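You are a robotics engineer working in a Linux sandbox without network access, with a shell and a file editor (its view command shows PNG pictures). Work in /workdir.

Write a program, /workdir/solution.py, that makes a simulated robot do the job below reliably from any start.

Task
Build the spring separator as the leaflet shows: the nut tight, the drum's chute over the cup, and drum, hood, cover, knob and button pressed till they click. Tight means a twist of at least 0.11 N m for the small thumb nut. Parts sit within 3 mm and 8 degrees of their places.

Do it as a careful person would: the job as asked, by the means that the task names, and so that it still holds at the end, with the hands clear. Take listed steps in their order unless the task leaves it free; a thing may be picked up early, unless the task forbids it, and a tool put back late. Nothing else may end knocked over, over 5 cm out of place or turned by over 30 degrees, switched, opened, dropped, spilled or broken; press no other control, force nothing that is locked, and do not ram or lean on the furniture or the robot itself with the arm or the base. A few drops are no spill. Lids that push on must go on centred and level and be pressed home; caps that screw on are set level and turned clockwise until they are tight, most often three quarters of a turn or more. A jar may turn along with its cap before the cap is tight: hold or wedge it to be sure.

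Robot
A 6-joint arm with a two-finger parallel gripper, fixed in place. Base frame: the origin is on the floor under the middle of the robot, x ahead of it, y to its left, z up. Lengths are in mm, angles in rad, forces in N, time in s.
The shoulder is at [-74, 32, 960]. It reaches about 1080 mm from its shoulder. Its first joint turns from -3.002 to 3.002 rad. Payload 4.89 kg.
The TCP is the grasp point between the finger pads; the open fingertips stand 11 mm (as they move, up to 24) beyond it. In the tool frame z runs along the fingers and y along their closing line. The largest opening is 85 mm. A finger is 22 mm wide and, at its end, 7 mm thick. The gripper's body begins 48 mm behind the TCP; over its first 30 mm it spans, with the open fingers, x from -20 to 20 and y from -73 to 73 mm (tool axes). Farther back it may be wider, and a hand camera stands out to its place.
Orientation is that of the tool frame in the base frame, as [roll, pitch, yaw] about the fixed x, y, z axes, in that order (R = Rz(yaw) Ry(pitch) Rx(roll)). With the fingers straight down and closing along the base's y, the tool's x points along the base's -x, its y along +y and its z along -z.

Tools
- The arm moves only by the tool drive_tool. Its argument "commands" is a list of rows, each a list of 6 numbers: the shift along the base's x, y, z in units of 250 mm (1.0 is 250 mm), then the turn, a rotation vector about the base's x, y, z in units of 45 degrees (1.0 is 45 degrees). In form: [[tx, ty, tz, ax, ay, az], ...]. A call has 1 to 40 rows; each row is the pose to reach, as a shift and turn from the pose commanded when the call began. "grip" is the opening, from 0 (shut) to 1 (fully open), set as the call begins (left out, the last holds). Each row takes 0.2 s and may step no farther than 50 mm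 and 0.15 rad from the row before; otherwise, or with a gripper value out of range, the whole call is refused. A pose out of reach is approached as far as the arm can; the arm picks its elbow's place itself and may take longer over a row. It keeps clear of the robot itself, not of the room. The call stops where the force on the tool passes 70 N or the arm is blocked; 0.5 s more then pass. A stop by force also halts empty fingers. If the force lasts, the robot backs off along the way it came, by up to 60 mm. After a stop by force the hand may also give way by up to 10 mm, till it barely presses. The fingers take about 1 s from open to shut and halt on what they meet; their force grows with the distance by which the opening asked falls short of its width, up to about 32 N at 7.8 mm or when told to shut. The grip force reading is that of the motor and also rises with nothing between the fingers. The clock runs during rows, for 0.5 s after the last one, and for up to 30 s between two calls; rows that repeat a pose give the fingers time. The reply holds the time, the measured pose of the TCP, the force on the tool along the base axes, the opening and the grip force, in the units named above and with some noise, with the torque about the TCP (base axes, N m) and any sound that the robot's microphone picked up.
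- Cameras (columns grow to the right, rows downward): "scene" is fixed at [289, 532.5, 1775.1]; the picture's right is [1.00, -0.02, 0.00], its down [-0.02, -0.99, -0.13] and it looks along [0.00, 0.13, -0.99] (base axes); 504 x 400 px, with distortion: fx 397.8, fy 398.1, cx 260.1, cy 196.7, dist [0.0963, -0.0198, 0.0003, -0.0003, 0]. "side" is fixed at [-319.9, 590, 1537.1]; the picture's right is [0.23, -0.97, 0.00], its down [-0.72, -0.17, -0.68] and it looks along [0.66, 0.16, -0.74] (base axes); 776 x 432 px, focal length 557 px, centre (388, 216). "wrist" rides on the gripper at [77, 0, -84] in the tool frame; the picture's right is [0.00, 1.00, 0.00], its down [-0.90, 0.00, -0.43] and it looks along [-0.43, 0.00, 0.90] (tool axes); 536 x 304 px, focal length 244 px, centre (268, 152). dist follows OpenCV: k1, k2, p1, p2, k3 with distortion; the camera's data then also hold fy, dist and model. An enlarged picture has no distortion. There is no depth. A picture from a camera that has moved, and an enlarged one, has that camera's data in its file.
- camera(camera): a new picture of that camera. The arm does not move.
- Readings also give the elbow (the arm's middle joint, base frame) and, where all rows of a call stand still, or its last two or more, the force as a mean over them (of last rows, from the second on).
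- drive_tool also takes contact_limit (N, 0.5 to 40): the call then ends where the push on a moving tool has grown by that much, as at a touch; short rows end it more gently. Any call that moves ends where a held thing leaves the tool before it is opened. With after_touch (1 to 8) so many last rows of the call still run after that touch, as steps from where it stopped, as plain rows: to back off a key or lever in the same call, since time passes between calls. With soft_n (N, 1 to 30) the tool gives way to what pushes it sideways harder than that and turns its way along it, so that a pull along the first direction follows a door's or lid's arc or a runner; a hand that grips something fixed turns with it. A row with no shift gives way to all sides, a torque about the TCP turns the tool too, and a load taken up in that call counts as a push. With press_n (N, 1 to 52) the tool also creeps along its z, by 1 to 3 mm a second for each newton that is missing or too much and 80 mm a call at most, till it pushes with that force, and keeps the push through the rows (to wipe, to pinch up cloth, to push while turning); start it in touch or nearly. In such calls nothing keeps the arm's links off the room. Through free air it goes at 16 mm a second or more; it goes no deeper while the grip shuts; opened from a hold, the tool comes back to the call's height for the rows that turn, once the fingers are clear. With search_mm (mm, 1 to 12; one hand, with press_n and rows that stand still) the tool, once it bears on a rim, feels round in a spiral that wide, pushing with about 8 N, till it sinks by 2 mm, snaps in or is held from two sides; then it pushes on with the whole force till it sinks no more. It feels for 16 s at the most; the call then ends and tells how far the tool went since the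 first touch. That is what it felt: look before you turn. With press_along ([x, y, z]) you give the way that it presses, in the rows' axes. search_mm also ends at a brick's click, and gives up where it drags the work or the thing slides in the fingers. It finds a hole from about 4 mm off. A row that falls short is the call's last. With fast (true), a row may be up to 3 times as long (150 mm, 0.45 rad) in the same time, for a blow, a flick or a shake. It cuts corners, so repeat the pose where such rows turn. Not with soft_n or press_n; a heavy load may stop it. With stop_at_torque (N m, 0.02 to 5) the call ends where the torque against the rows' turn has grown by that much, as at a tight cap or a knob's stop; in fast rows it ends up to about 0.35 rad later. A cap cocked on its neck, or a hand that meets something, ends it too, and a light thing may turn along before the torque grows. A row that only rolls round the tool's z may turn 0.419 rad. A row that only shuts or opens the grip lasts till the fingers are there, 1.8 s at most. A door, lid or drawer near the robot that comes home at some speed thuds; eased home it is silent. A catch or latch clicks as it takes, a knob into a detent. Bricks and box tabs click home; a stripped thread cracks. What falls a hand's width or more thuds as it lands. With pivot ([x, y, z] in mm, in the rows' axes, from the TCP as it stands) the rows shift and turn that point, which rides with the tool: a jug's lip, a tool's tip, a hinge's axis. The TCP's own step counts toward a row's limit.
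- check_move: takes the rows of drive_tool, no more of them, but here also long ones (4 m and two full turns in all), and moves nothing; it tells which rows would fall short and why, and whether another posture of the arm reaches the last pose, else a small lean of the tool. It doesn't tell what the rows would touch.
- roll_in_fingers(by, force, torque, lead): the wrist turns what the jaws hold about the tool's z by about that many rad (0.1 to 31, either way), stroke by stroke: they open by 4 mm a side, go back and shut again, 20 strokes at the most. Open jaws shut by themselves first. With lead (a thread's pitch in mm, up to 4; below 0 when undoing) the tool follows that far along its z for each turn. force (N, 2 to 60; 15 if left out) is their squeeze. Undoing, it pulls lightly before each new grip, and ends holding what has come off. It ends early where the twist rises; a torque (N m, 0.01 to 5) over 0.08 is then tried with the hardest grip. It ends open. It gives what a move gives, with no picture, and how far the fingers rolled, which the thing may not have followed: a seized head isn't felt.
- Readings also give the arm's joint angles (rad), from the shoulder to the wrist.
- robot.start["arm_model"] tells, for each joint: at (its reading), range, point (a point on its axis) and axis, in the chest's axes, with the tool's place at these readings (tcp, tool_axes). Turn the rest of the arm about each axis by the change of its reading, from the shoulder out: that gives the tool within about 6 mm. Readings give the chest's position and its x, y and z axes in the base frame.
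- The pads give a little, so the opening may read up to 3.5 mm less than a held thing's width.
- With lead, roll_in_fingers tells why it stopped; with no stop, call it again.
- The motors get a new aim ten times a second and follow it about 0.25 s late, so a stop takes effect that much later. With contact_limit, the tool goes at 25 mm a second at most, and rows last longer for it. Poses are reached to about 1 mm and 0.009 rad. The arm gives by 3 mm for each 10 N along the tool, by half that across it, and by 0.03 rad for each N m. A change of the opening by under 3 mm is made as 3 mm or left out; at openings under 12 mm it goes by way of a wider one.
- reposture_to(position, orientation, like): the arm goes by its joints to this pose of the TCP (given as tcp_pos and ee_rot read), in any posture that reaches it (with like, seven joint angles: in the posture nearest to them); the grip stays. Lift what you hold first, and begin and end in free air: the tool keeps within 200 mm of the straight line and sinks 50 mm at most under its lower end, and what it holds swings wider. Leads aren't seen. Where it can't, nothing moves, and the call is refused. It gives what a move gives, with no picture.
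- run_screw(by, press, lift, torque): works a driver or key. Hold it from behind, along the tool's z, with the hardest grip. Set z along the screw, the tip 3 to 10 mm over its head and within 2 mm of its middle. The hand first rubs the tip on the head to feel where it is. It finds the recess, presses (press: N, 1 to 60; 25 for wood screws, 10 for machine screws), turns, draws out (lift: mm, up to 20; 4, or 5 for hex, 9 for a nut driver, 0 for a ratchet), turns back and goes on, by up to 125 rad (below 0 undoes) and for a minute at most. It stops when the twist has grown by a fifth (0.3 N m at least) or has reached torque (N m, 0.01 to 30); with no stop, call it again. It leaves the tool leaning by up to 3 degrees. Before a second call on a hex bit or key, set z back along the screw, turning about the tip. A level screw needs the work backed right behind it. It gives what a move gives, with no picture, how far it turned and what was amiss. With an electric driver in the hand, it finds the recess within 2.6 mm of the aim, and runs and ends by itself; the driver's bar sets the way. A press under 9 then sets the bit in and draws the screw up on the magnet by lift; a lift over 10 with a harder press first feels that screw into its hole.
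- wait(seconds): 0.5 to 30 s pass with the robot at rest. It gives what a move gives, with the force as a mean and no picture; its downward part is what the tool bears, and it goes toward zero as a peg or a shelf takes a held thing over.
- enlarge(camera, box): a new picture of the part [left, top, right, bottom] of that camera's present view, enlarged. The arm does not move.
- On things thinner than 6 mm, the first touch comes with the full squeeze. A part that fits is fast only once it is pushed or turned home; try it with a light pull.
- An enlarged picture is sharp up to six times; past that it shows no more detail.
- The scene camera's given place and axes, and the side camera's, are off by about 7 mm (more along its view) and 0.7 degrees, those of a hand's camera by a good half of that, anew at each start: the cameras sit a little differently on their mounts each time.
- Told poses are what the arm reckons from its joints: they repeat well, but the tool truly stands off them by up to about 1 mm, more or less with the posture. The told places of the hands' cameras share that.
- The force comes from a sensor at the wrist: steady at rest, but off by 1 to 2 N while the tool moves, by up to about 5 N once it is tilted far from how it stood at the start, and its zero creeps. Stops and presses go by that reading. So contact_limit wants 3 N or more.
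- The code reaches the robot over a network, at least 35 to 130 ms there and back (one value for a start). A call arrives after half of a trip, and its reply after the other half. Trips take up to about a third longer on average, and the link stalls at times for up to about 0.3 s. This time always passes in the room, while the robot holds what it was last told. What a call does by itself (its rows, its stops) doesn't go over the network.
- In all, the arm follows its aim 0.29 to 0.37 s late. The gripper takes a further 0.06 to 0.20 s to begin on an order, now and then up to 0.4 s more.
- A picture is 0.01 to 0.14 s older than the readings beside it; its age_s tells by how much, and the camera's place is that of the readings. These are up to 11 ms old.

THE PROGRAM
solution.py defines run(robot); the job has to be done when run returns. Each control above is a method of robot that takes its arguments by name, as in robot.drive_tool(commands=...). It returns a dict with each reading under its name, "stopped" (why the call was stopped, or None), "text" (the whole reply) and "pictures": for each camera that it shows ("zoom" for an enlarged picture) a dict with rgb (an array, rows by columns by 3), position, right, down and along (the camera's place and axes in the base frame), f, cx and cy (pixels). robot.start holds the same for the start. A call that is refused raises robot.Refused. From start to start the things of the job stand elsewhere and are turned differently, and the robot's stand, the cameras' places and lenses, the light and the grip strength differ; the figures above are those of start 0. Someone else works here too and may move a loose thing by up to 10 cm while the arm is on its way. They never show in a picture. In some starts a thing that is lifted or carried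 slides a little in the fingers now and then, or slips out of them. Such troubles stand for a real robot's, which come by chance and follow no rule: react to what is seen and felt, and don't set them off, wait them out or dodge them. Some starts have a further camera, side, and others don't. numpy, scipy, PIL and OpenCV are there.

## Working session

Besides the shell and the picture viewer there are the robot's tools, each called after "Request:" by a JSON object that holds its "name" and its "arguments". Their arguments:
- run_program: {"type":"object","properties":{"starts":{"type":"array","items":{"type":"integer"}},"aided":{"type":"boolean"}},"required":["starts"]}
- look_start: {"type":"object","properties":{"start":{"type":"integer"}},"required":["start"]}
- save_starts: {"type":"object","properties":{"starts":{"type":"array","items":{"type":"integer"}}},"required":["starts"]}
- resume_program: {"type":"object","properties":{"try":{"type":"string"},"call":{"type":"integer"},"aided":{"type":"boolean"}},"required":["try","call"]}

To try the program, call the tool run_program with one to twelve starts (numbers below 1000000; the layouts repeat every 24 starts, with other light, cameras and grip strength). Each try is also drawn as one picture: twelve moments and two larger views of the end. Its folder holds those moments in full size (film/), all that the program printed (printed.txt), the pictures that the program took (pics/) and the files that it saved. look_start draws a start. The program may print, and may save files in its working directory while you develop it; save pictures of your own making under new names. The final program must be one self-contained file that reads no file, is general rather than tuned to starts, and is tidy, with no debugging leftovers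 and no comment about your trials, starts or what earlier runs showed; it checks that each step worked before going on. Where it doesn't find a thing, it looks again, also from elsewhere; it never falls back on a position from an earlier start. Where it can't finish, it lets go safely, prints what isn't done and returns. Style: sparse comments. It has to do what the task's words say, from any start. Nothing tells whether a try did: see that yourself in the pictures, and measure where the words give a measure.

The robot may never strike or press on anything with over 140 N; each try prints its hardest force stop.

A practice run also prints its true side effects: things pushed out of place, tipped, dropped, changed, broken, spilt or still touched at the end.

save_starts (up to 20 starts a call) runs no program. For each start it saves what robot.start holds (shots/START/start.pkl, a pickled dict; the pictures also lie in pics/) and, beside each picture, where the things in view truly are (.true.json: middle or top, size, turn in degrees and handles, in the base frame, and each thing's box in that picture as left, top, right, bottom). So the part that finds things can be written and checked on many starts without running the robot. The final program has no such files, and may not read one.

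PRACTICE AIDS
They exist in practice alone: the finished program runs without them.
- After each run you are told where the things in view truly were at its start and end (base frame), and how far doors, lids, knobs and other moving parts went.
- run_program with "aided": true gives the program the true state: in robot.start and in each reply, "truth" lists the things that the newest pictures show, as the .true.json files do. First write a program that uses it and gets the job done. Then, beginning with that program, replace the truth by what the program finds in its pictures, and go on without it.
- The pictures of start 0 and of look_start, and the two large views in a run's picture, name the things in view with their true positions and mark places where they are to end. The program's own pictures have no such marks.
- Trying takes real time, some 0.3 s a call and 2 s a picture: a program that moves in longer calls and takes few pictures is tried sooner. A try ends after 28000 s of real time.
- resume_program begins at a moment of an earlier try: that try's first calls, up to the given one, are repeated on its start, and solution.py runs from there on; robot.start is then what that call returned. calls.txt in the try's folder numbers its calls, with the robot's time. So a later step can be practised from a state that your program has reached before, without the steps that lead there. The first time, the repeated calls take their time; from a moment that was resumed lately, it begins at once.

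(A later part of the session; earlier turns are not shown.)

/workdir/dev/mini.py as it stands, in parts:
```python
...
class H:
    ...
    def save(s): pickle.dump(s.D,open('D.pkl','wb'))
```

```bash
cd /workdir && cp solution.py solution_030.py && rm -rf src_030 && cp -r src src_030 && python - <<'E'
from PIL import Image
d='runs/030_start7202/pics/'
ns=['305','308','313','323','324','325','328','331','337']
ims=[Image.open(d+n+'_zoom.png').convert('RGB').resize((536,304)) for n in ns]
W=Image.new('RGB',(536*3,304*3))
for i,m in enumerate(ims): W.paste(m,(536*(i%3),304*(i//3)))
W.save('pics/v.png')
E
cat src/h_job.py
```

```text
# ---------------------------------------------------------------- moving about and looking

class Worker:
    """Moves the hand about the table and keeps the room's picture up to date."""

    def __init__(self, robot):
        self.arm, self.room = Arm(robot), Room()
        self.plan = Planner(self.arm.kin, self.room)
        self.held = None
        self.aligned = False
        self.last_seen, self.misses, self.looks = {}, [], None

    def expect(self, stopped):
        """Raises where a move did not go as planned."""
        arm, held = self.arm, self.held
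        if held and (arm.width < held.grasp.width - 6 or 'left the tool' in (stopped or '')):
            arm.act('wait', seconds=1.)
            if arm.width < 3:
                self.held = None
                self.last_seen[held.step.name] = (arm.tool @ held.T)[:3, 3]
            raise Trouble('the %s slipped in the fingers' % held.step.name)
        if stopped:
            raise Trouble(stopped)

    def rise(self, by, way=Z):
        goal = self.plan.within_reach(shifted(self.arm.aim, way * by / way[2]))
        if self.arm.go(goal, step=20, settle=0) and not self.held:
            self.arm.go(goal, step=20, settle=0)

    def travel(self, goal, rise_first=False, **options):
        """Goes to a pose in free air, no higher than it must."""
        arm, held, plan = self.arm, self.held, self.plan
        hand, best = hand_balls(max(arm.width, 30)), None
        if held:
            points = apply(held.T, held.step.shape.points[::4])
            hand = np.vstack([hand, np.c_[points, np.zeros(len(points))]])
        for lift in (0, 25, 50, 80, 120, 170):
            height = (goal[2, 3] if rise_first else min(arm.aim[2, 3], goal[2, 3])) + lift
            first, last = [plan.within_reach(shifted(T, Z * (height - T[2, 3]))) if height > T[2, 3] + 1 else T
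                           for T in (arm.aim, goal)]
            across = arm.swing(first, last)
            dense = [first] + [T for a, b in zip([first, *across], across) for T in arm.line(b, 20, a)]
            least, _, foreign = plan.gaps(dense, hand, held and held.step.name)
            gap = min(least.min(), foreign.min())
            if best is None or gap > best[0] + 2:
                best = gap, first, across, last
            if gap > 16:
                break
        _, first, across, last = best
        poses = (arm.line(first) if first is not arm.aim else []) + across
        poses += arm.line(goal, start=last) if last is not goal else []
        self.expect(arm.follow(poses + [goal], **options))

    def stand_off(self, point, ahead, R=None):
        """Goes where the hand's camera has the point in clear view."""
        R = tool_axes(self.plan.outward(point) + PI) if R is None else R
        for lift in range(0, 120, 15):
            goal = self.plan.within_reach(pose(point - R @ [15, 0, ahead] + Z * lift, R))
            if self.plan.gaps([goal], hand_balls(85), None)[0] > 30:
                break
        self.travel(goal, **{} if self.held else {'grip': 1.})

    def look(self, points=None, margin=1.25):
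        view = self.arm.look(points, margin=margin)
        if self.held:
            view.hand += self.held.step.shape.at(view.tool @ self.held.T)
        return view

    def tiles(self, camera, middle, steps, half):
        """Overlapping enlarged pictures of the table."""
        lens = self.arm.lens[camera]
        axes = self.arm.tool @ self.arm.mount if camera == 'wrist' else lens.T
        ways = unit(axes[:3, :2].T * [1, 1, 0]) * np.array(half)[:, None]
        return [self.arm.look([middle + np.add((i, j), corner) @ ways for corner in square(1, 1, 0)[:, :2]], camera, 1.)
                for i in steps for j in steps]

    def park(self):
        """Takes the arm out of the scene camera's view of the work."""
        arm, room = self.arm, self.room
        eye, out = arm.lens['scene'].eye, self.plan.outward(room.base[:3, 3])

        def worth(T):
            balls = np.vstack([arm.kin.balls(T), placed_balls(T, hand_balls(85))])
            zoom = (eye[2] - room.table) / np.maximum(eye[2] - balls[:, 2], 50)
            seen = eye[:2] + (balls[:, :2] - eye[:2]) * zoom[:, None]
            clear = (np.linalg.norm(seen - room.base[:2, 3], axis=1) - balls[:, 3] * zoom).min()
            return min(clear, 430) - apart(T[:3, 3], arm.aim[:3, 3]) / 50
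        ways = np.clip(out + np.array([-.87, -.65, .65, .87]), -1.85, 1.85)
        spots = [pose(np.r_[(arm.kin.origin + level(a) * 470)[:2], room.table + 300], tool_axes(a + PI)) for a in ways]
        try:
            self.travel(max(spots, key=worth))
        except Trouble as trouble:
            if 'fell short' not in str(trouble):
                raise

    # ------------------------------------------------------------ the base

    def scene_base(self):
        """The base's pose as the scene camera shows it, or None."""
        arm, room = self.arm, self.room
        T = spot_base(arm.look(camera='scene'), [room.table] if room.table else range(620, 900, 40))
        if T is not None:
            view = arm.look(apply(T, BASE.points), 'scene', 1.5)
            T = spot_base(view, T[2, 3] + np.array([-20, 0, 20]), lift=15)
        return T if T is not None and support(view, BASE, T, room.on_base(T)) > .55 else None

    def calibrate(self):
        """Finds the base, the table's height and the hand camera's true mount, rolling the hand over the base."""
        arm, room = self.arm, self.room
        for attempt, swing in enumerate((0, .45, -.9, .45, -.3)):
            if swing:
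                about = pose(arm.kin.origin, turn(Z * swing)) @ pose(-arm.kin.origin)
                if room.base is None:
                    arm.follow(arm.swing(arm.aim, about @ arm.aim))
                else:
                    self.park()
            base = self.scene_base()
            if base is None:
                continue
            room.base, room.table, views = base, base[2, 3], []
            yaw = self.plan.outward(base[:3, 3]) + PI
            over = self.plan.within_reach(pose(base[:3, 3] + Z * 175, tool_axes(yaw)))[:3, 3]
            for roll in np.roll([0, 1.9, -1.9], attempt) * (1 - .08 * attempt):
                self.travel(pose(over, tool_axes(yaw + roll)), grip=1.)
                views.append(arm.look(apply(base, BASE.points), margin=1.3))
            tips = arm.look(apply(arm.tool, block((-11, 11), (-52, 52), (-10, 12))), margin=1.15)
            mount, base, quality = fit_mount(views, tips, base)
            if quality > .75:
                arm.mount, room.base, room.table = mount, base, base[2, 3]
                return
        raise Trouble('the base was not found')

    def check_base(self, near=None):
        """Fits the base from where the hand is; returns a view (close on near), or None if it is not there."""
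        room = self.room
        view = self.look(apply(room.base, BASE.points), margin=1.1)

        def fit(T):
            T = refine([view], BASE, T, [3, 3, 1, 0, 0, .03], blockers=room.on_base(T), reaches=(6, 4, 3, 2))
            return support(view, BASE, T, room.on_base(T)), T
        quality, T = fit(room.base)
        if quality < .82:
            others = [fit(slide_search(view, BASE, S, [X, Y], 24, room.on_base(S))[0])
                      for S in spun(room.base, np.radians([0, -3, 3, -6, 6, -9, 9]))]
            quality, T = max([(quality + .03, T), *others], key=lambda found: found[0])
            if quality < (.63 if strayed(T, room.base) < 2.5 else .8):
                return None
        room.base = T
        if near is None:
            return view
        close = self.look(apply(T, near))
        room.base = refine([view, close], BASE, T, [1, 1, 1, 0, 0, .005], blockers=room.on_base(T), reaches=(4, 3, 2))
        return close

    def find_base(self):
        """Looks for the base from higher up, then with the scene camera."""
        room, R = self.room, self.arm.aim[:3, :3]
        for attempt in range(3):
            if attempt:
                self.park()
                self.move_base(self.scene_base())
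            self.stand_off(room.base[:3, 3] + Z * DECK - R[:, 0] * 30, 220, R)
            self.move_base(spot_base(self.look(), [room.table]))
            if self.check_base():
                return
        raise Trouble('the base was not found')

    def move_base(self, T):
        if T is not None:
            self.room.base = shifted(T, Z * (self.room.table - T[2, 3]))

    # ------------------------------------------------------------ the parts

    def believable(self, kind, fits):
        """The sightings but for those that close looks have twice shown to be wrong."""
        return [(fit, T) for fit, T in fits if sum(
            kind == other and apart(apply(T, SHAPES[kind].middle), point) < 15 for other, point in self.misses) < 2]

    def survey(self, fallen=None):
        """Finds the loose parts and the free room on the table with the scene camera."""
        arm, room = self.arm, self.room
        self.park()
        seen = self.scene_base()
        if seen is not None and not self.aligned and strayed(seen, room.base) < 40:
            arm.lens['scene'].T = room.base @ inverse(seen) @ arm.lens['scene'].T
            self.aligned = True
        elif seen is not None and strayed(seen, room.base) > 8:
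            self.move_base(seen)
        views = self.tiles('scene', room.base[:3, 3], (-1.5, 0, 1.5), (180, 160))
        chart = Chart(room.base[:3, 3], 450, 2.5)
        room.loose = {name: T for name, T in room.loose.items() if is_seen_at(views, kind_of(name), T)}
        names, unseen = [step.name for step in STEPS if step.name not in {**room.built, **room.loose}], arm.bulk()
        hidden = room.bodies() + unseen
        found = {kind: self.believable(kind, sightings(views, kind, chart, room.table, hidden, kind == fallen))
                 for kind in {kind_of(name) for name in names}}
        for name, T in share_out({name: found[kind_of(name)] for name in names}, room.base[:3, 3]).items():
            room.loose[name] = resting(shape_of(name), T[:3, :3], apply(T, shape_of(name).middle), room.table)
        room.chart = chart
        room.clutter, room.leaflet, room.edge = map_table(views, chart, room.table, room.bodies(), unseen)

    def look_around(self, step, point, least):
        """Yields the likely poses of the part around a point: on the table, on the deck or against other things."""
        room, shape, point = self.room, step.shape, np.r_[point[:2], self.room.table]
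        self.stand_off(point, 240)
        views, chart = self.tiles('wrist', point, (-.7, .7), (135, 90)), Chart(point, 230, 2.5)
        fits = []
        for rise in (0, *(DECK + np.array([0, 14, 34, 54, 72, 92]))):
            floor = room.table + rise
            hidden = [body for other, T in room.things() for body in other.at(T)
                      if body[:, 2].max() > floor + 7 or other is shape]
            if rise <= DECK:
                fits += [(fit, T) for fit, T in sightings(views, step.kind, chart, floor, hidden, fallen=True)
                         if room.is_over_base(apply(T, shape.middle)) == (rise > 0)]
            fits += [(.4 + worth / 3, resting(shape, np.eye(3), xy, floor))
                     for view in views for worth, xy in blobs(view, step.kind, chart, floor, hidden, 2)
                     if 0 < room.distance(np.r_[xy, floor + 10]) < shape.span / 2 + 5]
        fits = [(fit - apart(T[:3, 3], point) / 600, T) for fit, T in self.believable(step.kind, fits)]
        for _ in range(2):
            fit, best = max(fits, key=lambda found: found[0], default=(0, None))
            if fit > least:
                yield best
                fits = [(fit, T) for fit, T in fits if apart(*(apply(P, shape.middle) for P in (T, best))) > 25]

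    def look_at_home(self, step):
        """The part's pose if it is in or over its home, else None."""
        room, shape = self.room, step.shape
        top = (room.base @ step.home)[:3, 3] + Z * (step.entry - step.seat + shape.height)
        self.stand_off(top, 70, tool_axes(self.plan.outward(top) + PI + (0, 1.2, -1.2)[len(self.misses) % 3]))
        rises = np.arange(0, step.entry - step.seat + 2, 3)
        view = self.check_base([apply(shifted(step.home, Z * z), shape.points) for z in rises])
        if view is None:
            self.find_base()
            return None
        home = room.base @ step.home
        hidden = room.hiding(view, step.name, home)
        ways = np.radians({'rotor': np.arange(0, 90, 10), 'drum': np.arange(-30, 31, 10)}.get(step.kind, [0]))
        fits = [refine([view], shape, shifted(T, Z * z), [.4, .4, 2, 0, 0, .1 * bool(step.turns)], blockers=hidden)
                for T in spun(home, ways) for z in rises]
        fit, T = best_fit(view, step.kind, fits, hidden)
        return T if fit > .5 else None

    def guesses(self, step):
        """Yields poses (or None) for a part that is lost: from nearby, the scene camera, then all round the base."""
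        room, near = self.room, self.last_seen.get(step.name)
        if near is not None:
            if apart(near, (room.base @ step.home)[:3, 3]) < 70:
                yield self.look_at_home(step)
            yield from self.look_around(step, near, .45)
        self.survey(fallen=step.kind)
        yield room.loose.get(step.name)
        yield self.look_at_home(step)
        around = pose(room.base[:3, 3], turn(Z * self.plan.outward(room.base[:3, 3])))
        for ahead, aside in ((0, 0), (-130, 0), (-110, 250), (50, 250), (130, 0), (50, -250), (-110, -250)):
            yield from self.look_around(step, apply(around, (ahead, aside, 0)), .25)

    def search(self, step):
        """Goes on looking for a part until there is a guess that is worth a close look."""
        room, self.looks = self.room, self.looks or self.guesses(step)
        T = next((T for T in self.looks if T is not None), None)
        if T is None:
            self.looks = None
            raise Trouble('the %s was not found' % step.name)
        if step.is_home(inverse(room.base) @ T, step.rest + 2.5):
            room.built[step.name] = inverse(room.base) @ T
        else:
            room.loose[step.name] = T

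    def examine(self, step, T):
        """Looks from three sides at a part that may lean on something; returns the clearest view and the pose."""
        shape, middle, views = step.shape, apply(T, step.shape.middle), []
        for roll in (1.9, 0, -1.9):
            self.stand_off(middle, 110, tool_axes(self.plan.outward(middle) + PI + roll))
            views.append(self.look(middle + circle(shape.span / 2 + 18, 0), margin=1.))
            views[-1].hand += self.room.hiding(views[-1], step.name, T)
        views.sort(key=lambda v: -np.mean(painted(v, step.kind) & ~v.mask(v.hand)) / v.scale(middle) ** 2)
        found = tumbled(views, step.kind, middle, apply(T, shape.points)[:, 2].min())
        return views[0], max(weigh(views, step.kind, T), weigh(views, step.kind, found), key=lambda fit: fit[0])[2]
< truncated lines 280-323 >
...t, _) = self.plan.next_move(step, T, due)
        self.trying = [start @ grasp.T] if grasp else []
        top = np.r_[apply(T, step.shape.middle)[:2], apply(T, step.shape.points)[:, 2].max()]
        self.stand_off(top, 75 + step.shape.span * .3, self.trying[0][:3, :3] if grasp else None)
        return self.plan.next_move(step, self.inspect(step, T, True, fallen=self.troubles > 0), due)

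    def close_on(self, goal, width):
        """Goes down around something of this width and grips it."""
        arm, above, opening = self.arm, self.arm.aim, self.arm.width
        self.trying = [goal]
        if arm.go(goal, step=8, contact_limit=7) and arm.tool[2, 3] > goal[2, 3] + 2:
            arm.go(above)
            raise Trouble('the fingers met something')
        arm.grip(0)
        if not -4.5 < arm.width - width < 2.5:
            arm.grip(opening)
            arm.go(above)
            raise Trouble('the fingers missed')

    def pick(self, step, grasp, T):
        arm, goal = self.arm, T @ grasp.T
        way = -goal[:3, 2] if grasp.axial else T[:3, 2]
        height = apply(T, step.shape.points)[:, 2].max() - apply(goal, Z * reach_out(grasp.width))[2]
        above = shifted(goal, way * (height + 14) / way[2])
        self.travel(self.plan.within_reach(shifted(above, Z * 15)), grip=grasp.opening / 85)
        self.expect(arm.go(above, settle=2))
        T = self.inspect(step, T, False)
        self.close_on(T @ grasp.T, grasp.width)
        self.held = Hold(step, grasp, inverse(arm.tool) @ T, self.room.loose.pop(step.name))
        self.held.T[1, 3], self.looks = inverse(grasp.T)[1, 3], None
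        self.expect(arm.go(shifted(arm.aim, Z * 20), step=20, settle=0))

    def check_hold(self):
        """Measures how the part sits in the fingers; whether it could."""
        held = self.held
        view = self.arm.look(apply(self.arm.tool @ held.T, held.step.shape.points), margin=1.4)
        quality, T = fit_held(view, held, 0)
        if quality < .85:
            slid = fit_held(view, held, 11)
            quality, T = slid if slid[0] > max(quality + .12, .65) else (quality, T)
        if quality > .6:
            held.T = inverse(view.tool) @ T
        return quality > .6

    def let_go(self):
        arm, held = self.arm, self.held
        top = apply(arm.tool @ held.T, held.step.shape.points)[:, 2].max()
        depth = top - apply(arm.tool, Z * reach_out(held.grasp.width))[2]
        self.held = None
        arm.grip(held.grasp.opening if held.grasp.axial else held.grasp.release)
        self.rise(depth + 19, -arm.aim[:3, 2] if held.grasp.axial else Z)

    def set_down(self, goal):
        """Puts the held part on the table."""
        arm, held = self.arm, self.held
        self.travel(self.plan.within_reach(shifted(goal @ inverse(held.T), Z * 45)))
        if self.check_hold():
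            self.expect(arm.go(shifted(goal @ inverse(held.T), Z * 36), settle=0))
            arm.go(shifted(goal @ inverse(held.T), Z * 6), step=6, contact_limit=8)
        arm.go(shifted(goal @ inverse(held.T), -Z * 6), step=2, contact_limit=3.5)
        self.expect(None)
        self.room.loose[held.step.name] = goal
        self.plan.moved.add(held.step.name)
        self.let_go()

    def put_back(self):
        """Sets the held part down where it was taken from, or else on a free spot."""
        held = self.held
        goals = [(held.origin, 20. * self.room.is_over_base(held.origin[:3, 3]) - 3),
                 *self.plan.places(held.step, held.origin[:3, :3])]
        cost = self.plan.costs([G @ inverse(held.T) for G, _ in goals], held.grasp.release, held.step.name)
        self.set_down(goals[np.argmin(cost + [extra for _, extra in goals])][0])

    def line_up(self, step, local):
        """Carries the part over its home (local: in the base's frame); returns its goal."""
        room, reach = self.room, 30 if step.mate else 22
        near = [circle(reach, DECK + z, *step.at) for z in (step.seat, step.entry)]
        tallest = max(body[:, 2].max() for body in BASE.bodies + room.on_base(pose()))
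        lift = max(tallest + 12 - local[2, 3] - step.hover[2], 0)
        for _ in range(6):
            lift, base = lift * (lift > 10), room.base
            tool = base @ pose(step.hover + Z * lift) @ local @ inverse(self.held.T)
            self.travel(self.plan.within_reach(shifted(tool, -tool[:3, 0] * 12)), rise_first=True)
            if not lift and not self.check_hold():
                raise Trouble('the %s is not held as it should be' % step.name)
            view = self.check_base(None if lift else near)
            if view is None:
                self.find_base()
            elif lift:
                lift = 0
            elif strayed(base, room.base) < 6:
                break
        else:
            raise Trouble('the base does not stay put')
        goal = room.base @ local
        if step.mate:
            mate, shape = room.base @ room.built[step.mate], shape_of(step.mate)
            others = [s for s in room.on_base(room.base, step.mate) if s[:, 2].max() > mate[2, 3] + shape.height]
            seen = refine([view], shape, mate, [.7, .7, .3, 0, 0, 0], blockers=others, reaches=(5, 3, 2))
            if support(view, shape, seen, others) > .5:
                goal[:3, 3] = seen[:3, 3] + Z * (goal[2, 3] - mate[2, 3])
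        return goal

    def offset(self, goal):
        """How far the held part is beside its goal, and above it."""
        point = (self.arm.tool @ self.held.T)[:3, 3]
        return apart(point, goal[:3, 3]), point[2] - goal[2, 3]

    def lower(self, step, goal):
        """Lowers the part into its home, feeling for it where it catches; whether it got there."""
        arm, room, now = self.arm, self.room, self.arm.tool @ self.held.T
        if not step.turns:
            goal = pose(goal[:3, 3], turn_between(now[:3, 2], goal[:3, 2]) @ now[:3, :3])
        tool, local, depth = goal @ inverse(self.held.T), inverse(room.base) @ goal, step.entry - step.seat
        if arm.kin.joints(shifted(tool, Z * (depth + 14)))[1] < 1:
            raise Trouble('the home of the %s is out of reach with this grasp' % step.name)
        for settling, above in enumerate((14, 8, 4)):
            self.expect(arm.go(shifted(tool, Z * (depth + above)), settle=settling))
        arm.sounds, last = '', np.inf
        for _ in range(4):
            arm.go(shifted(tool, -Z * 2), step=3, contact_limit=5)
            self.expect(None)
            if not self.check_base():
                return False
            beside, above = self.offset(room.base @ local)
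            if above < step.rest + 2.3 or above > last - 1.5 or beside > 3:
                break
            last = above
            arm.press(8, rows=2, search_mm=2.5)
            arm.press(2, rows=2)
            tool = pose(np.r_[arm.tool[:2, 3], tool[2, 3]], tool[:3, :3])
        return beside < 3 and -2.5 < above < step.rest + 2.3

    def fit(self, step, goal):
        """Puts the held part into its home."""
        arm, room = self.arm, self.room
        local, self.trying = inverse(room.base) @ goal, [goal @ self.held.grasp.T]
        for _ in range(3):
            goal = self.line_up(step, local)
            if self.lower(step, goal):
                break
            self.rise(step.entry - step.seat + 10 - self.offset(goal)[1])
        else:
            raise Trouble('the %s does not go in' % step.name)
        room.built[step.name] = local
        if step.pusher is not None:
            arm.press(16, rows=6)
            arm.press(2, rows=2)
        if step.kind == 'nut':
            self.tighten()
        self.let_go()

    def tighten(self):
        for _ in range(5):
            self.arm.roll(by=31., force=15., torque=.16, lead=1.)
            self.tight = 'rose to the torque' in self.arm.reading['text']
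            if self.tight:
                break

    def tighten_in_place(self, step):
        grasp = upright_grasps(step)[0]
        T = self.plan.best_pick(step, self.room.base @ self.room.built[step.name], grasp)[1]
        self.travel(shifted(T @ grasp.T, Z * 30), grip=grasp.opening / 85)
        self.close_on(T @ grasp.T, grasp.width)
        self.tighten()
        self.rise(30)

    def clicked(self):
        return 'snap' in self.arm.sounds or 'click' in self.arm.sounds

    def press_home(self, step):
        """Presses on the part's top with the fingertips until it clicks."""
        arm = self.arm
        top = apply(self.room.base @ self.room.built[step.name], Z * step.shape.height)
        _, tool = self.plan.press_pose(step.name, top, step.pusher, arm.aim[:3, :3])
        if np.linalg.norm(spin_between(arm.aim, tool)) > .02:
            self.travel(shifted(tool, Z * 25))
        arm.grip(step.pusher)
        self.expect(arm.go(shifted(tool, Z * (step.rest + 5)), step=10, settle=2))
        if arm.go(shifted(tool, -Z * 3), step=3, contact_limit=5):
            for force in (25, 35, 48):
                if not self.clicked():
                    arm.press(force, rows=6)
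            arm.press(2, rows=2)
            self.presses += 1
        self.rise(25)

    def finish(self, step):
        """Makes the placed part fast if it is not yet, and looks at it; whether all is well."""
        room = self.room
        if step.kind == 'nut' and not self.tight:
            self.tighten_in_place(step)
        if step.pusher is not None and not self.clicked():
            self.press_home(step)
        view = self.check_base(apply(room.built[step.name], step.shape.points))
        if view is None:
            self.find_base()
            self.lose(step, (room.base @ step.home)[:3, 3])
        T = room.base @ room.built[step.name]
        hidden = room.hiding(view, step.name, T)
        T = refine([view], step.shape, T, [1, 1, 1, .01, .01, .03 * bool(step.turns)], blockers=hidden)
        room.built[step.name] = local = inverse(room.base) @ T
        if support(view, step.shape, T, hidden) < .5 or not step.is_home(local, step.rest + 2.8):
            self.lose(step, T[:3, 3])
        if step.kind == 'nut':
            return self.tight and step.is_home(local, 2.8)
        return step.pusher is None or self.clicked() or (self.presses > 1 and step.is_home(local, 1.5))

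    def slide_base(self, shift):
        """Slides the base over the table by its empty battery holder."""
        arm, room, width = self.arm, self.room, 33.7
        ways = [pose((*HOLDER, DECK + 2.5 + reach_out(width)), tool_axes(yaw, tilt))
                for tilt in (0, .2, -.2) for yaw in (PI / 2, -PI / 2)]
        local = ways[np.argmin(self.plan.costs([room.base @ T for T in ways], 50) + [0, 0, 2, 2, 2, 2])]
        self.travel(self.plan.within_reach(shifted(room.base @ local, Z * 60)), grip=50 / 85)
        base = room.base
        if not self.check_base():
            self.find_base()
        if strayed(base, room.base) > 6:
            raise Trouble('the base has been moved')
        self.expect(arm.go(shifted(room.base @ local, Z * 20), settle=2))
        self.close_on(room.base @ local, width)
        start = arm.tool[:3, 3]
        arm.go(shifted(arm.aim, shift), step=4, settle=2, contact_limit=25)
        moved = (arm.tool[:3, 3] - start) * [1, 1, 0]
        room.base, self.slid = shifted(room.base, moved), self.slid + moved
        arm.grip(50)
        self.rise(60)
        if not self.check_base():
            self.find_base()

    def drag(self, step, tool, shift):
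        """Draws a cornered part into the open with the fingertips on its top."""
        arm, self.trying = self.arm, [tool]
        self.travel(self.plan.within_reach(shifted(tool, Z * 50)), grip=0.)
        self.expect(arm.go(shifted(tool, Z * 8), step=10, settle=2, contact_limit=7))
        arm.go(shifted(tool, -Z * 5), step=2, contact_limit=4)
        arm.go(shifted(arm.aim, shift), step=3, settle=0, press_n=5, press_along=[0., 0., -1.], contact_limit=12)
        del self.room.loose[step.name]
        self.last_seen[step.name], self.looks = arm.tool[:3, 3], None
        self.rise(60)

    def carry(self, step, due=True):
        """Takes the part home or to a better place, or else makes room to take it."""
        to_home, (_, grasp, start, goal) = self.approach(step, due)
        if grasp:
            self.pick(step, grasp, start)
            if to_home:
                self.fit(step, goal)
            else:
                self.set_down(goal)
        elif due and (neighbour := self.plan.in_the_way(step)):
            self.carry(neighbour, due=False)
        elif due and (way := self.plan.dragging(step, self.room.loose[step.name])):
            self.drag(step, *way)
        else:
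            raise Trouble('there is no way to take the %s' % step.name)

    def advance(self, step):
        """Does the next thing that the step needs; whether the step is done."""
        room, slid = self.room, np.linalg.norm(self.slid)
        if self.held:
            self.put_back()
        elif step.kind == 'nut' and not self.tight and (shift := self.plan.base_shift(step)) is not None:
            self.slide_base(shift)
        elif step.name == 'rear battery' and slid > 36:
            self.slide_base(self.slid * (30 / slid - 1))
        elif step.name in room.built:
            return self.finish(step)
        elif step.name not in room.loose:
            self.search(step)
        else:
            self.carry(step)
        return False

    def complete(self, step):
        self.troubles, self.presses, self.arm.sounds, self.plan.failed, self.looks = 0, 0, '', [], None
        for _ in range(70):
            try:
                if self.advance(step):
                    return
            except (Trouble, ValueError, cv2.error) as trouble:
                self.troubles += 6 if 'not found' in str(trouble) else 1
                self.plan.failed += self.trying
                self.trying = []
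                self.back_off()
                if self.troubles > 20:
                    raise
        raise Trouble('the %s could not be made fast' % step.name)

    def back_off(self):
        room_above = self.room.table + 240 - self.arm.aim[2, 3]
        if room_above > 5:
            self.rise(min(room_above, 70))

    def retire(self):
        """Leaves the hand empty and clear of the work."""
        for _ in range(3):
            try:
                if self.held:
                    self.put_back()
            except Trouble:
                self.back_off()
        if self.held:
            self.arm.go(shifted(self.arm.aim, -Z * 250), step=8, contact_limit=4)
            self.let_go()
        if self.room.table:
            self.rise(50)


def run(robot):
    builder, left = Builder(robot), list(STEPS)
    try:
        builder.calibrate()
        builder.survey()
        while left:
            builder.complete(left[0])
            left.pop(0)
    except Exception as trouble:
        print('Stopped: %s. Not done: %s.' % (trouble, ', '.join(step.name for step in left)))
    builder.retire()
```

View /workdir/pics/v.png

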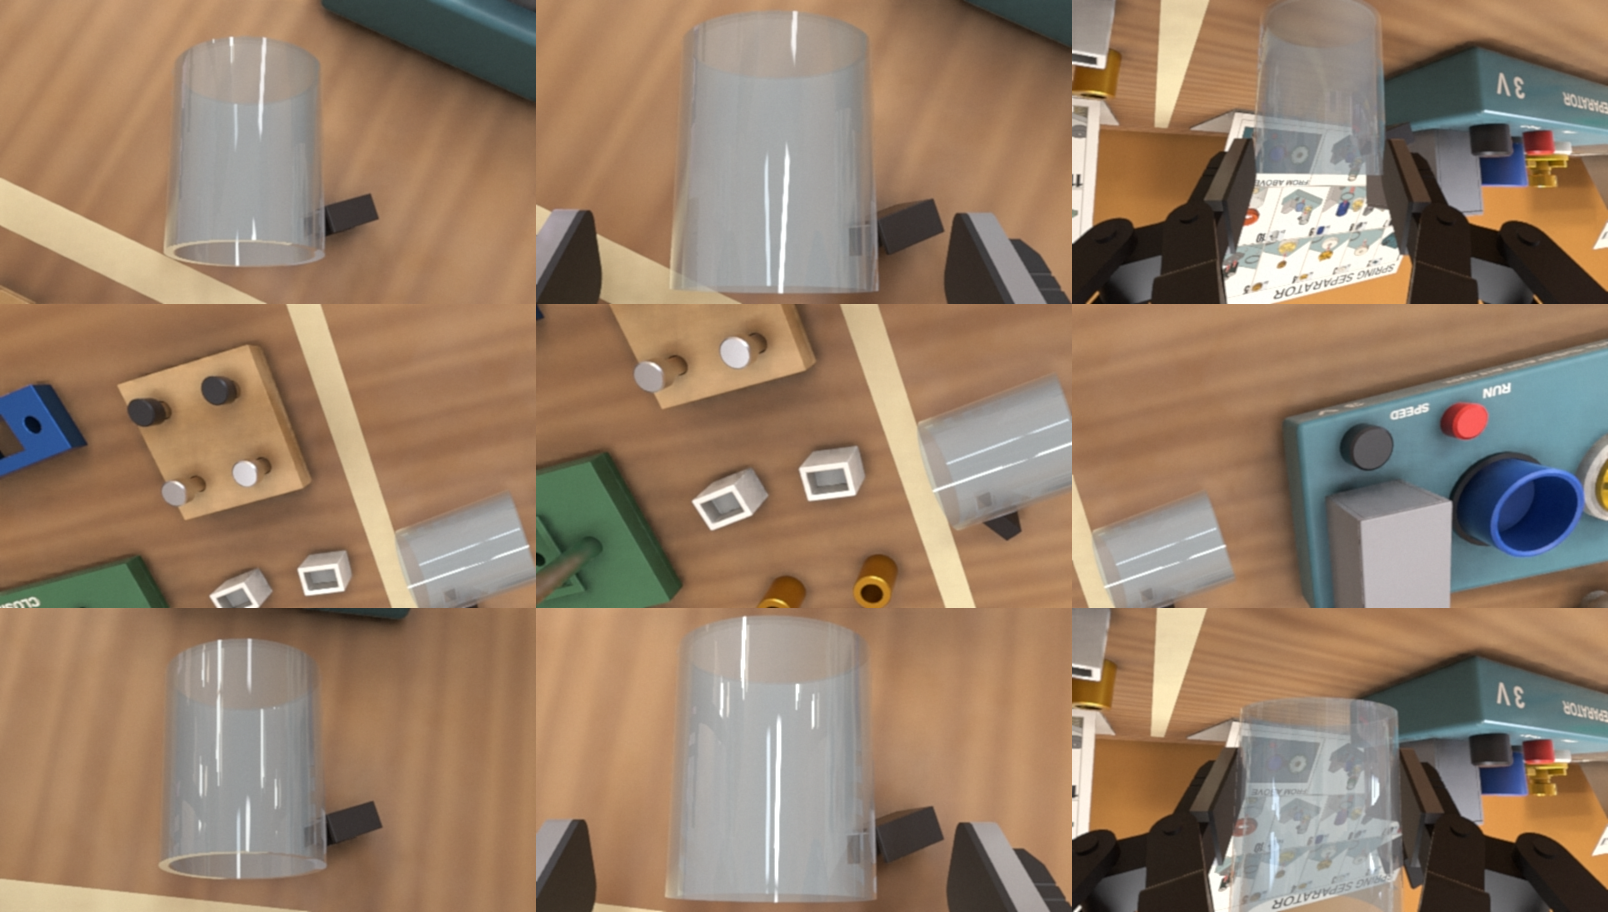

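```bash
cd /workdir && cat > solution.py <<'E'
def run(robot):
    print(robot.start.get('text'))
    for c in ('wrist','scene'):
        robot.camera(camera=c)
E
sed -n 275,330p src/h_job.py
```

```text
            views.append(self.look(middle + circle(shape.span / 2 + 18, 0), margin=1.))
            views[-1].hand += self.room.hiding(views[-1], step.name, T)
        views.sort(key=lambda v: -np.mean(painted(v, step.kind) & ~v.mask(v.hand)) / v.scale(middle) ** 2)
        found = tumbled(views, step.kind, middle, apply(T, shape.points)[:, 2].min())
        return views[0], max(weigh(views, step.kind, T), weigh(views, step.kind, found), key=lambda fit: fit[0])[2]

    def inspect(self, step, T, first, fallen=False):
        """A close look at a loose part; returns its pose."""
        room, shape, span = self.room, step.shape, 16 if first else 3
        points, middle, guess = apply(T, shape.points), apply(T, shape.middle), T
        view = self.look([points + way * span for way in (X, -X, Y, -Y)], margin=1.)
        hidden = room.hiding(view, step.name, T)
        fits = [settle(view, step.kind, T, hidden, 4)]
        if first:
            floor = points[:, 2].min() if room.is_over_base(middle) else room.table
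            any_stance = fallen or step.kind == 'cover' or not is_upright(T)
            fits.append(identify(view, step.kind, middle, floor, hidden, any_stance, span)[1])
        fit, T = best_fit(view, step.kind, fits, hidden)
        if fallen and support(view, shape, T, hidden) < .88 and room.distance(middle, step.name) < shape.span / 2 + 10:
            view, T = self.examine(step, T if fit > .3 else guess)
            fit, hidden = best_fit(view, step.kind, [T], ())[0], ()
        least = .6 if room.distance(apply(T, shape.middle), step.name) == 0 else .15
        if fit < least or support(view, shape, T, hidden) < max(.55, 1 - fit) or room.is_twin(step.name, T):
            self.lose(step, middle)
        room.loose[step.name] = T
        return T

    def lose(self, step, point):
        self.room.loose.pop(step.name, None)
        self.room.built.pop(step.name, None)
        self.last_seen[step.name] = point
        self.misses.append((step.kind, point))
        raise Trouble('the %s is not where it should be' % step.name)


# ---------------------------------------------------------------- the job

class Builder(Worker):
    def __init__(self, robot):
        super().__init__(robot)
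        self.troubles = self.presses = 0
        self.tight = False
        self.trying = []
        self.slid = np.zeros(3)

    def approach(self, step, due):
        """Takes a close look at the part from where its next move begins; returns that move."""
        T = self.room.loose[step.name]
        _, (_, grasp, start, _) = self.plan.next_move(step, T, due)
        self.trying = [start @ grasp.T] if grasp else []
        top = np.r_[apply(T, step.shape.middle)[:2], apply(T, step.shape.points)[:, 2].max()]
        self.stand_off(top, 75 + step.shape.span * .3, self.trying[0][:3, :3] if grasp else None)
        return self.plan.next_move(step, self.inspect(step, T, True, fallen=self.troubles > 0), due)

    def close_on(self, goal, width):
        """Goes down around something of this width and grips it."""
```

Request:
{"name": "resume_program", "arguments": {"try": "030_start7202", "call": 286}}

```text
start 7202: the program ran to its end; ended at 551 s after 2 calls; force stops 0; side effects: sep drum is still touched; picture: runs/031_start7202/film.png
truly, at the start (base frame, mm): separator base middle [550.0, 514.0, 779.0], turned -46.0 degrees; floor disc middle [332.0, 482.0, 745.0], turned -50.0 degrees; rotor middle [434.0, 390.0, 747.0], turned -114.0 degrees; catch cup middle [712.0, 542.0, 758.0], turned 159.0 degrees; baffle ring middle [405.0, 627.0, 749.0], turned -31.0 degrees; hopper middle [569.0, 659.0, 758.0], turned 47.0 degrees; battery middle [785.0, 463.0, 765.0], turned -177.0 degrees; battery middle [453.0, 468.0, 765.0], turned 85.0 degrees; small thumb nut middle [489.0, 317.0, 747.0], turned -17.0 degrees; separator drum middle [469.0, 714.0, 765.0], turned 110.0 degrees; drum hood middle [268.0, 586.0, 750.0], turned -47.0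 degrees; battery cover middle [703.0, 386.0, 761.0], turned -76.0 degrees; speed knob middle [382.0, 525.0, 749.0], turned -169.0 degrees; run button middle [664.0, 578.0, 747.0], turned -127.0 degrees; locating pin middle [670.0, 212.0, 764.0], turned -45.0 degrees; punch middle [700.0, 242.0, 767.0], turned -45.0 degrees
truly, at the end (base frame, mm): separator base middle [550.0, 514.0, 779.0], turned -46.0 degrees; floor disc middle [511.0, 562.0, 787.0], turned -123.0 degrees; rotor middle [511.0, 562.0, 799.0], turned -137.0 degrees; catch cup middle [558.0, 512.0, 800.0], turned -98.0 degrees; baffle ring middle [405.0, 627.0, 749.0], turned -31.0 degrees; hopper middle [569.0, 659.0, 758.0], turned 47.0 degrees; battery middle [629.0, 481.0, 807.0], turned -153.0 degrees; battery middle [605.0, 459.0, 807.0], turned 88.0 degrees; small thumb nut middle [511.0, 562.0, 813.0], turned -60.0 degrees; separator drum middle [650.0, 367.0, 776.0], turned 129.0 degrees; drum hood middle [268.0, 586.0, 750.0], turned -47.0 degrees; battery cover middle [617.0, 470.0, 809.0], turned -46.0 degrees; speed knob middle [573.0, 428.0, 791.0], turned -166.0 degrees; run button middle [538.0, 464.0, 790.0], turned -54.0 degrees; lock nest middle [746.0, 301.0, 753.0], turned -52.0 degrees; pin holder middle [700.0, 212.0, 750.0], turned -45.0 degrees
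time: 550.9
tcp_pos: [647.2, 325.2, 820.2]
ee_rot: [-3.138, 0.911, -1.876]
contact_force: [-2.4, -1.6, 2.2]
moment: [0.23, -0.42, -0.27]
gripper_width: 49.5
grip_force: 28.7
joint angles: [0.017, 0.698, 0.0, 2.007, 3.098, 0.724, -1.068]
elbow: [333.1, 12.1, 1285.0]
joints allow a turn about the tool's z of: [4.014, -1.92]
chest position: [0.0, -0.1, 960.0]
chest axes: [[1.0, 0.0, 0.0001], [0.0, 1.0, 0.0001], [-0.0001, -0.0001, 1.0]]
stopped in row 3: the force on the tool changed by as much as was asked; the commanded pose now lies on the row's line, as far along as the tool got
```

Request:
{"name": "resume_program", "arguments": {"try": "030_start7202", "call": 289}}

```text
start 7202: the program ran to its end; ended at 559 s after 2 calls; force stops 0; side effects: sep drum is still touched; picture: runs/032_start7202/film.png
truly, at the start (base frame, mm): separator base middle [550.0, 514.0, 779.0], turned -46.0 degrees; floor disc middle [332.0, 482.0, 745.0], turned -50.0 degrees; rotor middle [434.0, 390.0, 747.0], turned -114.0 degrees; catch cup middle [712.0, 542.0, 758.0], turned 159.0 degrees; baffle ring middle [405.0, 627.0, 749.0], turned -31.0 degrees; hopper middle [569.0, 659.0, 758.0], turned 47.0 degrees; battery middle [785.0, 463.0, 765.0], turned -177.0 degrees; battery middle [453.0, 468.0, 765.0], turned 85.0 degrees; small thumb nut middle [489.0, 317.0, 747.0], turned -17.0 degrees; separator drum middle [469.0, 714.0, 765.0], turned 110.0 degrees; drum hood middle [268.0, 586.0, 750.0], turned -47.0 degrees; battery cover middle [703.0, 386.0, 761.0], turned -76.0 degrees; speed knob middle [382.0, 525.0, 749.0], turned -169.0 degrees; run button middle [664.0, 578.0, 747.0], turned -127.0 degrees; locating pin middle [670.0,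 212.0, 764.0], turned -45.0 degrees; punch middle [700.0, 242.0, 767.0], turned -45.0 degrees
truly, at the end (base frame, mm): separator base middle [550.0, 514.0, 779.0], turned -46.0 degrees; floor disc middle [511.0, 562.0, 787.0], turned -123.0 degrees; rotor middle [511.0, 562.0, 799.0], turned -137.0 degrees; catch cup middle [558.0, 512.0, 800.0], turned -98.0 degrees; baffle ring middle [405.0, 627.0, 749.0], turned -31.0 degrees; hopper middle [569.0, 659.0, 758.0], turned 47.0 degrees; small thumb nut middle [511.0, 562.0, 813.0], turned -60.0 degrees; separator drum middle [599.0, 369.0, 776.0], turned 144.0 degrees; drum hood middle [268.0, 586.0, 750.0], turned -47.0 degrees; battery cover middle [617.0, 470.0, 809.0], turned -46.0 degrees; speed knob middle [573.0, 428.0, 791.0], turned -166.0 degrees; run button middle [538.0, 464.0, 790.0], turned -54.0 degrees; punch middle [700.0, 242.0, 767.0], turned -45.0 degrees; lock nest middle [746.0, 301.0, 753.0], turned -52.0 degrees; locating pin middle [670.0, 212.0, 764.0], turned -45.0 degrees; pin holder middle [700.0, 212.0, 750.0], turned -45.0 degrees
time: 558.4
tcp_pos: [648.2, 335.9, 827.7]
ee_rot: [3.135, -0.665, 2.784]
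contact_force: [6.2, -1.1, 12.8]
moment: [0.14, 0.09, 0.0]
gripper_width: 0.0
grip_force: 34.0
joint angles: [0.197, 0.878, 0.0, 1.11, 1.403, 1.232, 0.456]
elbow: [379.1, 71.1, 1232.0]
joints allow a turn about the tool's z of: [2.443, -3.491]
chest position: [0.0, -0.1, 960.0]
chest axes: [[1.0, 0.0, 0.0001], [0.0, 1.0, 0.0001], [-0.0001, -0.0001, 1.0]]
```

```bash
cd /workdir && grep -rh "stops so far" runs/*/log.txt runs/*/printed.txt 2>/dev/null | head -5; grep -rh "stopped" runs/0*/log.txt | grep -v "as much as was asked" | sed 's/.*stopped/stopped/' | sort | uniq -c | sort -rn | head -12
```

```text
touch 60 21.2 [354.5, 640.0, 761.2] d [0. 0. 0.] F [0.2, 0.2, 0.7] M [-0.08, 0.01, 0.02] w 60.5 0.0 ['stops so far: 1, the hardest at 70 N', "stopped in row 14: the force on the tool changed by as much as was asked; the commanded pose now lies on the row's line, as far along as the tool got"]
wait 22.4 [354.5, 640.0, 761.2] d [0. 0. 0.] F [0.0, 0.0, 0.7] M [-0.07, -0.01, 0.03] w 60.5 0.0 ['mean force: [0.01, 0.01, 0.63]', 'stops so far: 1, the hardest at 70 N']
touch 44 28.1 [355.1, 640.3, 763.5] d [0. 0. 0.] F [0.2, 0.3, 1.6] M [-0.05, 0.03, 0.03] w 44.5 0.0 ['stops so far: 1, the hardest at 70 N', "stopped in row 5: the force on the tool changed by as much as was asked; the commanded pose now lies on the row's line, as far along as the tool got"]
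wait 29.2 [355.1, 640.3, 763.5] d [0. 0. 0.] F [0.3, -0.1, 1.2] M [-0.01, 0.06, 0.04] w 44.5 0.1 ['mean force: [0.2, 0.1, 1.21]', 'stops so far: 1, the hardest at 70 N']
touch 22 35.1 [355.4, 639.5, 764.8] d [0. 0. 0.] F [0.3, 0.4, 1.3] M [-0.07, 0.05, 0.04] w 22.3 0.0 ['stops so far: 1, the hardest at 70 N', "stopped in row 5: the force on the tool changed by as much as was asked; the commanded pose now lies on the row's line, as far along as the tool got"]
    122 stopped in row 2: the held thing left the tool; the commanded pose is now the measured one
     93 stopped: the twist at the wrist rose to the torque asked for
     69 stopped in row 2: it sank and bears again, or is held from two sides; the commanded pose is now the measured one
      7 stopped in row 5: the held thing left the tool; the commanded pose is now the measured one
      7 stopped in row 4: the held thing left the tool; the commanded pose is now the measured one
      6 stopped)
      6 stopped in row 1: the held thing left the tool; the commanded pose is now the measured one
      5 stopped in row 7: the held thing left the tool; the commanded pose is now the measured one
      3 stopped in row 6: the held thing left the tool; the commanded pose is now the measured one
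      2 stopped in row 8: the held thing left the tool; the commanded pose is now the measured one
      1 stopped in row 9: the held thing left the tool; the commanded pose is now the measured one
      1 stopped in row 7: the force on the tool passed its limit at 70 N (the readings are from after the stop); the commanded pose is now the measured one
```

Request:
{"name": "resume_program", "arguments": {"try": "030_start7202", "call": 288}}

```text
start 7202: the program ran to its end; ended at 554 s after 2 calls; force stops 0; side effects: sep drum is still touched; picture: runs/033_start7202/film.png
truly, at the start (base frame, mm): separator base middle [550.0, 514.0, 779.0], turned -46.0 degrees; floor disc middle [332.0, 482.0, 745.0], turned -50.0 degrees; rotor middle [434.0, 390.0, 747.0], turned -114.0 degrees; catch cup middle [712.0, 542.0, 758.0], turned 159.0 degrees; baffle ring middle [405.0, 627.0, 749.0], turned -31.0 degrees; hopper middle [569.0, 659.0, 758.0], turned 47.0 degrees; battery middle [785.0, 463.0, 765.0], turned -177.0 degrees; battery middle [453.0, 468.0, 765.0], turned 85.0 degrees; small thumb nut middle [489.0, 317.0, 747.0], turned -17.0 degrees; separator drum middle [469.0, 714.0, 765.0], turned 110.0 degrees; drum hood middle [268.0, 586.0, 750.0], turned -47.0 degrees; battery cover middle [703.0, 386.0, 761.0], turned -76.0 degrees; speed knob middle [382.0, 525.0, 749.0], turned -169.0 degrees; run button middle [664.0, 578.0, 747.0], turned -127.0 degrees; locating pin middle [670.0, 212.0, 764.0], turned -45.0 degrees; punch middle [700.0, 242.0, 767.0], turned -45.0 degrees
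truly, at the end (base frame, mm): separator base middle [550.0, 514.0, 779.0], turned -46.0 degrees; floor disc middle [511.0, 562.0, 787.0], turned -123.0 degrees; rotor middle [511.0, 562.0, 799.0], turned -137.0 degrees; catch cup middle [558.0, 512.0, 800.0], turned -98.0 degrees; baffle ring middle [405.0, 627.0, 749.0], turned -31.0 degrees; hopper middle [569.0, 659.0, 758.0], turned 47.0 degrees; small thumb nut middle [511.0, 562.0, 813.0], turned -60.0 degrees; separator drum middle [649.0, 368.0, 844.0], turned 129.0 degrees; drum hood middle [268.0, 586.0, 750.0], turned -47.0 degrees; battery cover middle [617.0, 470.0, 809.0], turned -46.0 degrees; speed knob middle [573.0, 428.0, 791.0], turned -166.0 degrees; run button middle [538.0, 464.0, 790.0], turned -54.0 degrees; lock nest middle [746.0, 301.0, 753.0], turned -52.0 degrees; pin holder middle [700.0, 212.0, 750.0], turned -45.0 degrees; stop collar middle [795.0, 350.0, 754.0], turned -45.0 degrees; lock nest middle [788.0, 258.0, 753.0], turned -38.0 degrees
time: 554.0
tcp_pos: [646.6, 326.3, 887.9]
ee_rot: [3.133, 0.904, -1.885]
contact_force: [-2.3, 0.3, -2.6]
moment: [0.2, -0.25, -0.23]
gripper_width: 49.5
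grip_force: 41.1
joint angles: [0.021, 0.543, 0.0, 2.002, 2.929, 0.731, -1.066]
elbow: [279.1, 11.1, 1324.0]
joints allow a turn about the tool's z of: [4.014, -1.92]
chest position: [0.1, 0.0, 960.0]
chest axes: [[1.0, 0.0, 0.0], [0.0, 1.0, 0.0], [0.0, 0.0, 1.0]]
```

```bash
cd /workdir && grep -n "class Hold" -A14 src/*.py; grep -n "def fit_held" -A28 src/*.py; grep -n "class Grasp" -A22 src/*.py; grep -n "def gaps" -A24 src/g_plan.py; grep -n "grasp.width\|Hold(" src/*.py; cat dev/inject.py | head -60
```

```text
src/f_steps.py:119:class Hold:
src/f_steps.py-120-    """A part in the fingers: its pose in the tool's frame, and where it was taken from."""
src/f_steps.py-121-
src/f_steps.py-122-    def __init__(self, step, grasp, T, origin):
src/f_steps.py-123-        self.step, self.grasp, self.T, self.origin = step, grasp, T, origin
src/f_steps.py-124-
src/f_steps.py-125-
src/f_steps.py-126-def fit_held(view, held, span):
src/f_steps.py-127-    """Fits a held part that may have slid by span mm; returns how well it is seen, and its pose."""
src/f_steps.py-128-    shape, frame, expected = held.step.shape, view.tool[:3, :3], view.tool @ held.T
src/f_steps.py-129-    spin = .04 if held.step.turns and is_upright(expected) else .01
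src/f_steps.py-130-    if span:
src/f_steps.py-131-        pivot = apply(view.tool, Z * (reach_out(held.grasp.width) - 6))
src/f_steps.py-132-        tries = [pose(pivot, turn(frame[:, 1] * pitch)) @ pose(-pivot) @ expected
src/f_steps.py-133-                 for pitch in (0, -.1, .1, -.2, .2, -.35, .35)]
src/f_steps.py:126:def fit_held(view, held, span):
src/f_steps.py-127-    """Fits a held part that may have slid by span mm; returns how well it is seen, and its pose."""
src/f_steps.py-128-    shape, frame, expected = held.step.shape, view.tool[:3, :3], view.tool @ held.T
src/f_steps.py-129-    spin = .04 if held.step.turns and is_upright(expected) else .01
src/f_steps.py-130-    if span:
src/f_steps.py-131-        pivot = apply(view.tool, Z * (reach_out(held.grasp.width) - 6))
src/f_steps.py-132-        tries = [pose(pivot, turn(frame[:, 1] * pitch)) @ pose(-pivot) @ expected
src/f_steps.py-133-                 for pitch in (0, -.1, .1, -.2, .2, -.35, .35)]
src/f_steps.py-134-        tries = [slide_search(view, shape, T, [frame[:, 0], frame[:, 2]], span)[0] for T in tries]
src/f_steps.py-135-        spread, reaches = [3, .4, 3, .005, .06, spin], (12, 8, 5, 3, 2, 2)
src/f_steps.py-136-    else:
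src/f_steps.py-137-        tries, spread, reaches = [expected], [.6, .4, .3, .005, .01, spin], (6, 4, 3, 2, 2)
src/f_steps.py-138-    fits = [refine([view], shape, T, spread, frame, reaches=reaches) for T in tries]
src/f_steps.py-139-    return max(((support(view, shape, T, within=2), T) for T in fits), key=lambda found: found[0])
src/f_steps.py:45:class Grasp:
src/f_steps.py-46-    """The tool's pose in the part's frame, and the width that it grips."""
src/f_steps.py-47-
src/f_steps.py-48-    def __init__(self, T, width, lean, cost=0., axial=False):
src/f_steps.py-49-        self.T, self.width, self.lean, self.axial = T, width, lean, axial
src/f_steps.py-50-        self.cost = cost
src/f_steps.py-51-
src/f_steps.py-52-    @property
src/f_steps.py-53-    def opening(self):
src/f_steps.py-54-        return min(self.width + 15, 85)
src/f_steps.py-55-
src/f_steps.py-56-    @property
src/f_steps.py-57-    def release(self):
src/f_steps.py-58-        return min(self.width + 7, 85)
src/f_steps.py-59-
src/f_steps.py-60-
src/f_steps.py-61-def upright_grasps(step, leaning=False, low=None):
src/f_steps.py-62-    """Grasps on a standing part; one that fits into the cup's ring may also be taken above that ring."""
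src/f_steps.py-63-    low, grasps = low or step.tips, []
src/f_steps.py-64-    heights = [low, 6.2] if low < 6 and step.width < 46 else [low]
src/f_steps.py-65-    for tips, tilt in product(heights, np.radians([0, -8, 8, -16, 16, -24, 24, -32, 32, -44, -56])):
src/f_steps.py-66-        if step.kind == 'cover':
src/f_steps.py-67-            ways = [(0, 74), (PI, 74), (PI / 2, 42), (-PI / 2, 42)]
24:    def gaps(self, tools, hand, skip):
25-        return self.room.gaps(np.array([np.vstack([placed_balls(T, hand), self.kin.balls(T)]) for T in tools]), skip)
26-
27-    def costs(self, tools, width, skip=None):
28-        """What speaks against each tool pose; infinite where it is out of reach or blocked."""
29-        tools = np.array(tools)
30-        q, spare = self.kin.joints(tools)
31-        for way in (Z, -tools[:, :3, 2]):
32-            back = tools.copy()
33-            back[:, :3, 3] += 60 * way
34-            spare = np.minimum(spare, self.kin.joints(back)[1])
35-        cost = np.full(len(tools), np.inf)
36-        good = np.flatnonzero(spare > 4)
37-        if len(good):
38-            least, beside, foreign = self.gaps(tools[good], hand_balls(width), skip)
39-            cost[good] = (np.where(least < .8, np.inf, 0) + 6 * np.exp(-beside / 5) + np.exp(-beside / 20)
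40-                          + 3 * np.exp(-np.maximum(foreign, -4) / 5) + np.maximum(-foreign - 4, 0) / 2
41-                          + 4 * np.exp(-spare[good] / 12)
42-                          + .08 * q[good, 5] ** 2 + 2 * np.exp((abs(q[good, 5]) - 3) / .08))
43-        for T in self.failed:
44-            alike = np.einsum('nij,ij->n', tools[:, :3, :3], T[:3, :3]) > 2.9
45-            cost += 4 * (alike & (np.linalg.norm(tools[:, :3, 3] - T[:3, 3], axis=1) < 15))
46-        return cost
47-
48-    def best_pick(self, step, T, grasp):
src/f_steps.py:131:        pivot = apply(view.tool, Z * (reach_out(held.grasp.width) - 6))
src/h_job.py:18:        if held and (arm.width < held.grasp.width - 6 or 'left the tool' in (stopped or '')):
src/h_job.py:345:        height = apply(T, step.shape.points)[:, 2].max() - apply(goal, Z * reach_out(grasp.width))[2]
src/h_job.py:350:        self.close_on(T @ grasp.T, grasp.width)
src/h_job.py:351:        self.held = Hold(step, grasp, inverse(arm.tool) @ T, self.room.loose.pop(step.name))
src/h_job.py:370:        depth = top - apply(arm.tool, Z * reach_out(held.grasp.width))[2]
src/h_job.py:486:        self.close_on(T @ grasp.T, grasp.width)


# ---- fault injection
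RNG=[None];PLAN={}
_binit=Builder.__init__
def binit(self,robot):
    _binit(self,robot)
    RNG[0]=r=np.random.default_rng(int(robot.start['pictures']['scene']['rgb'].astype(int).sum())%100000)
    PLAN.update(drop={s.name for s in STEPS if r.random()<.6},base=STEPS[r.integers(13)].name if r.random()<.4 else None,
                loose=r.random()<.25,way=STEPS[r.integers(8)].name if r.random()<.3 else None,quit=False)
    note('PLAN',PLAN);self.arm.owner=self
Builder.__init__=binit
_follow=Arm.follow
def follow(self,poses,**o):
    b=self.owner;h=b.held
    if h and h.step.name in PLAN['drop'] and len(poses)>5 and not o:
        over=[i+1 for i,T in enumerate(poses) if np.all(abs((inverse(b.room.base)@T@h.T)[:2,3])<[125,75])]
        if not over or not b.to_home: return _follow(self,poses,**o)
        PLAN['drop'].discard(h.step.name);k=int(RNG[0].choice(over))
        s=_follow(self,poses[:k])
        if s: return s
        self.grip(h.grasp.width+8);self.act('wait',seconds=.5);self.grip(0)
        note('DROP',NCALL[0],h.step.name,'%d/%d'%(k,len(poses)),np.round((inverse(b.room.base)@self.tool@h.T)[:3,3]))
        return 'the held thing left the tool'
    return _follow(self,poses,**o)
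Arm.follow=follow
_line_up=Builder.line_up
def line_up(self,step,local):
    if PLAN['base']==step.name:
        PLAN['base']=None;B=self.room.base;a=RNG[0].random()*6.28
        self.room.base=pose(B[:3,3]+level(a)*RNG[0].uniform(30,80),turn(Z*RNG[0].uniform(-.3,.3))@B[:3,:3]);tell('BASE',NCALL[0],step.name)
    return _line_up(self,step,local)
Builder.line_up=line_up
_tighten=Builder.tighten
def tighten(self):
    if PLAN['loose']: PLAN['loose']=False;tell('LOOSE',NCALL[0]);return
    _tighten(self)
Builder.tighten=tighten
_approach=Builder.approach
def approach(self,step,due):
    r=_approach(self,step,due);self.to_home=r[0]
    if due and PLAN['way']==step.name:
        PLAN['way']=None;tell('WAY',NCALL[0],step.name);return False,(np.inf,None,None,None)
    return r
Builder.approach=approach
```

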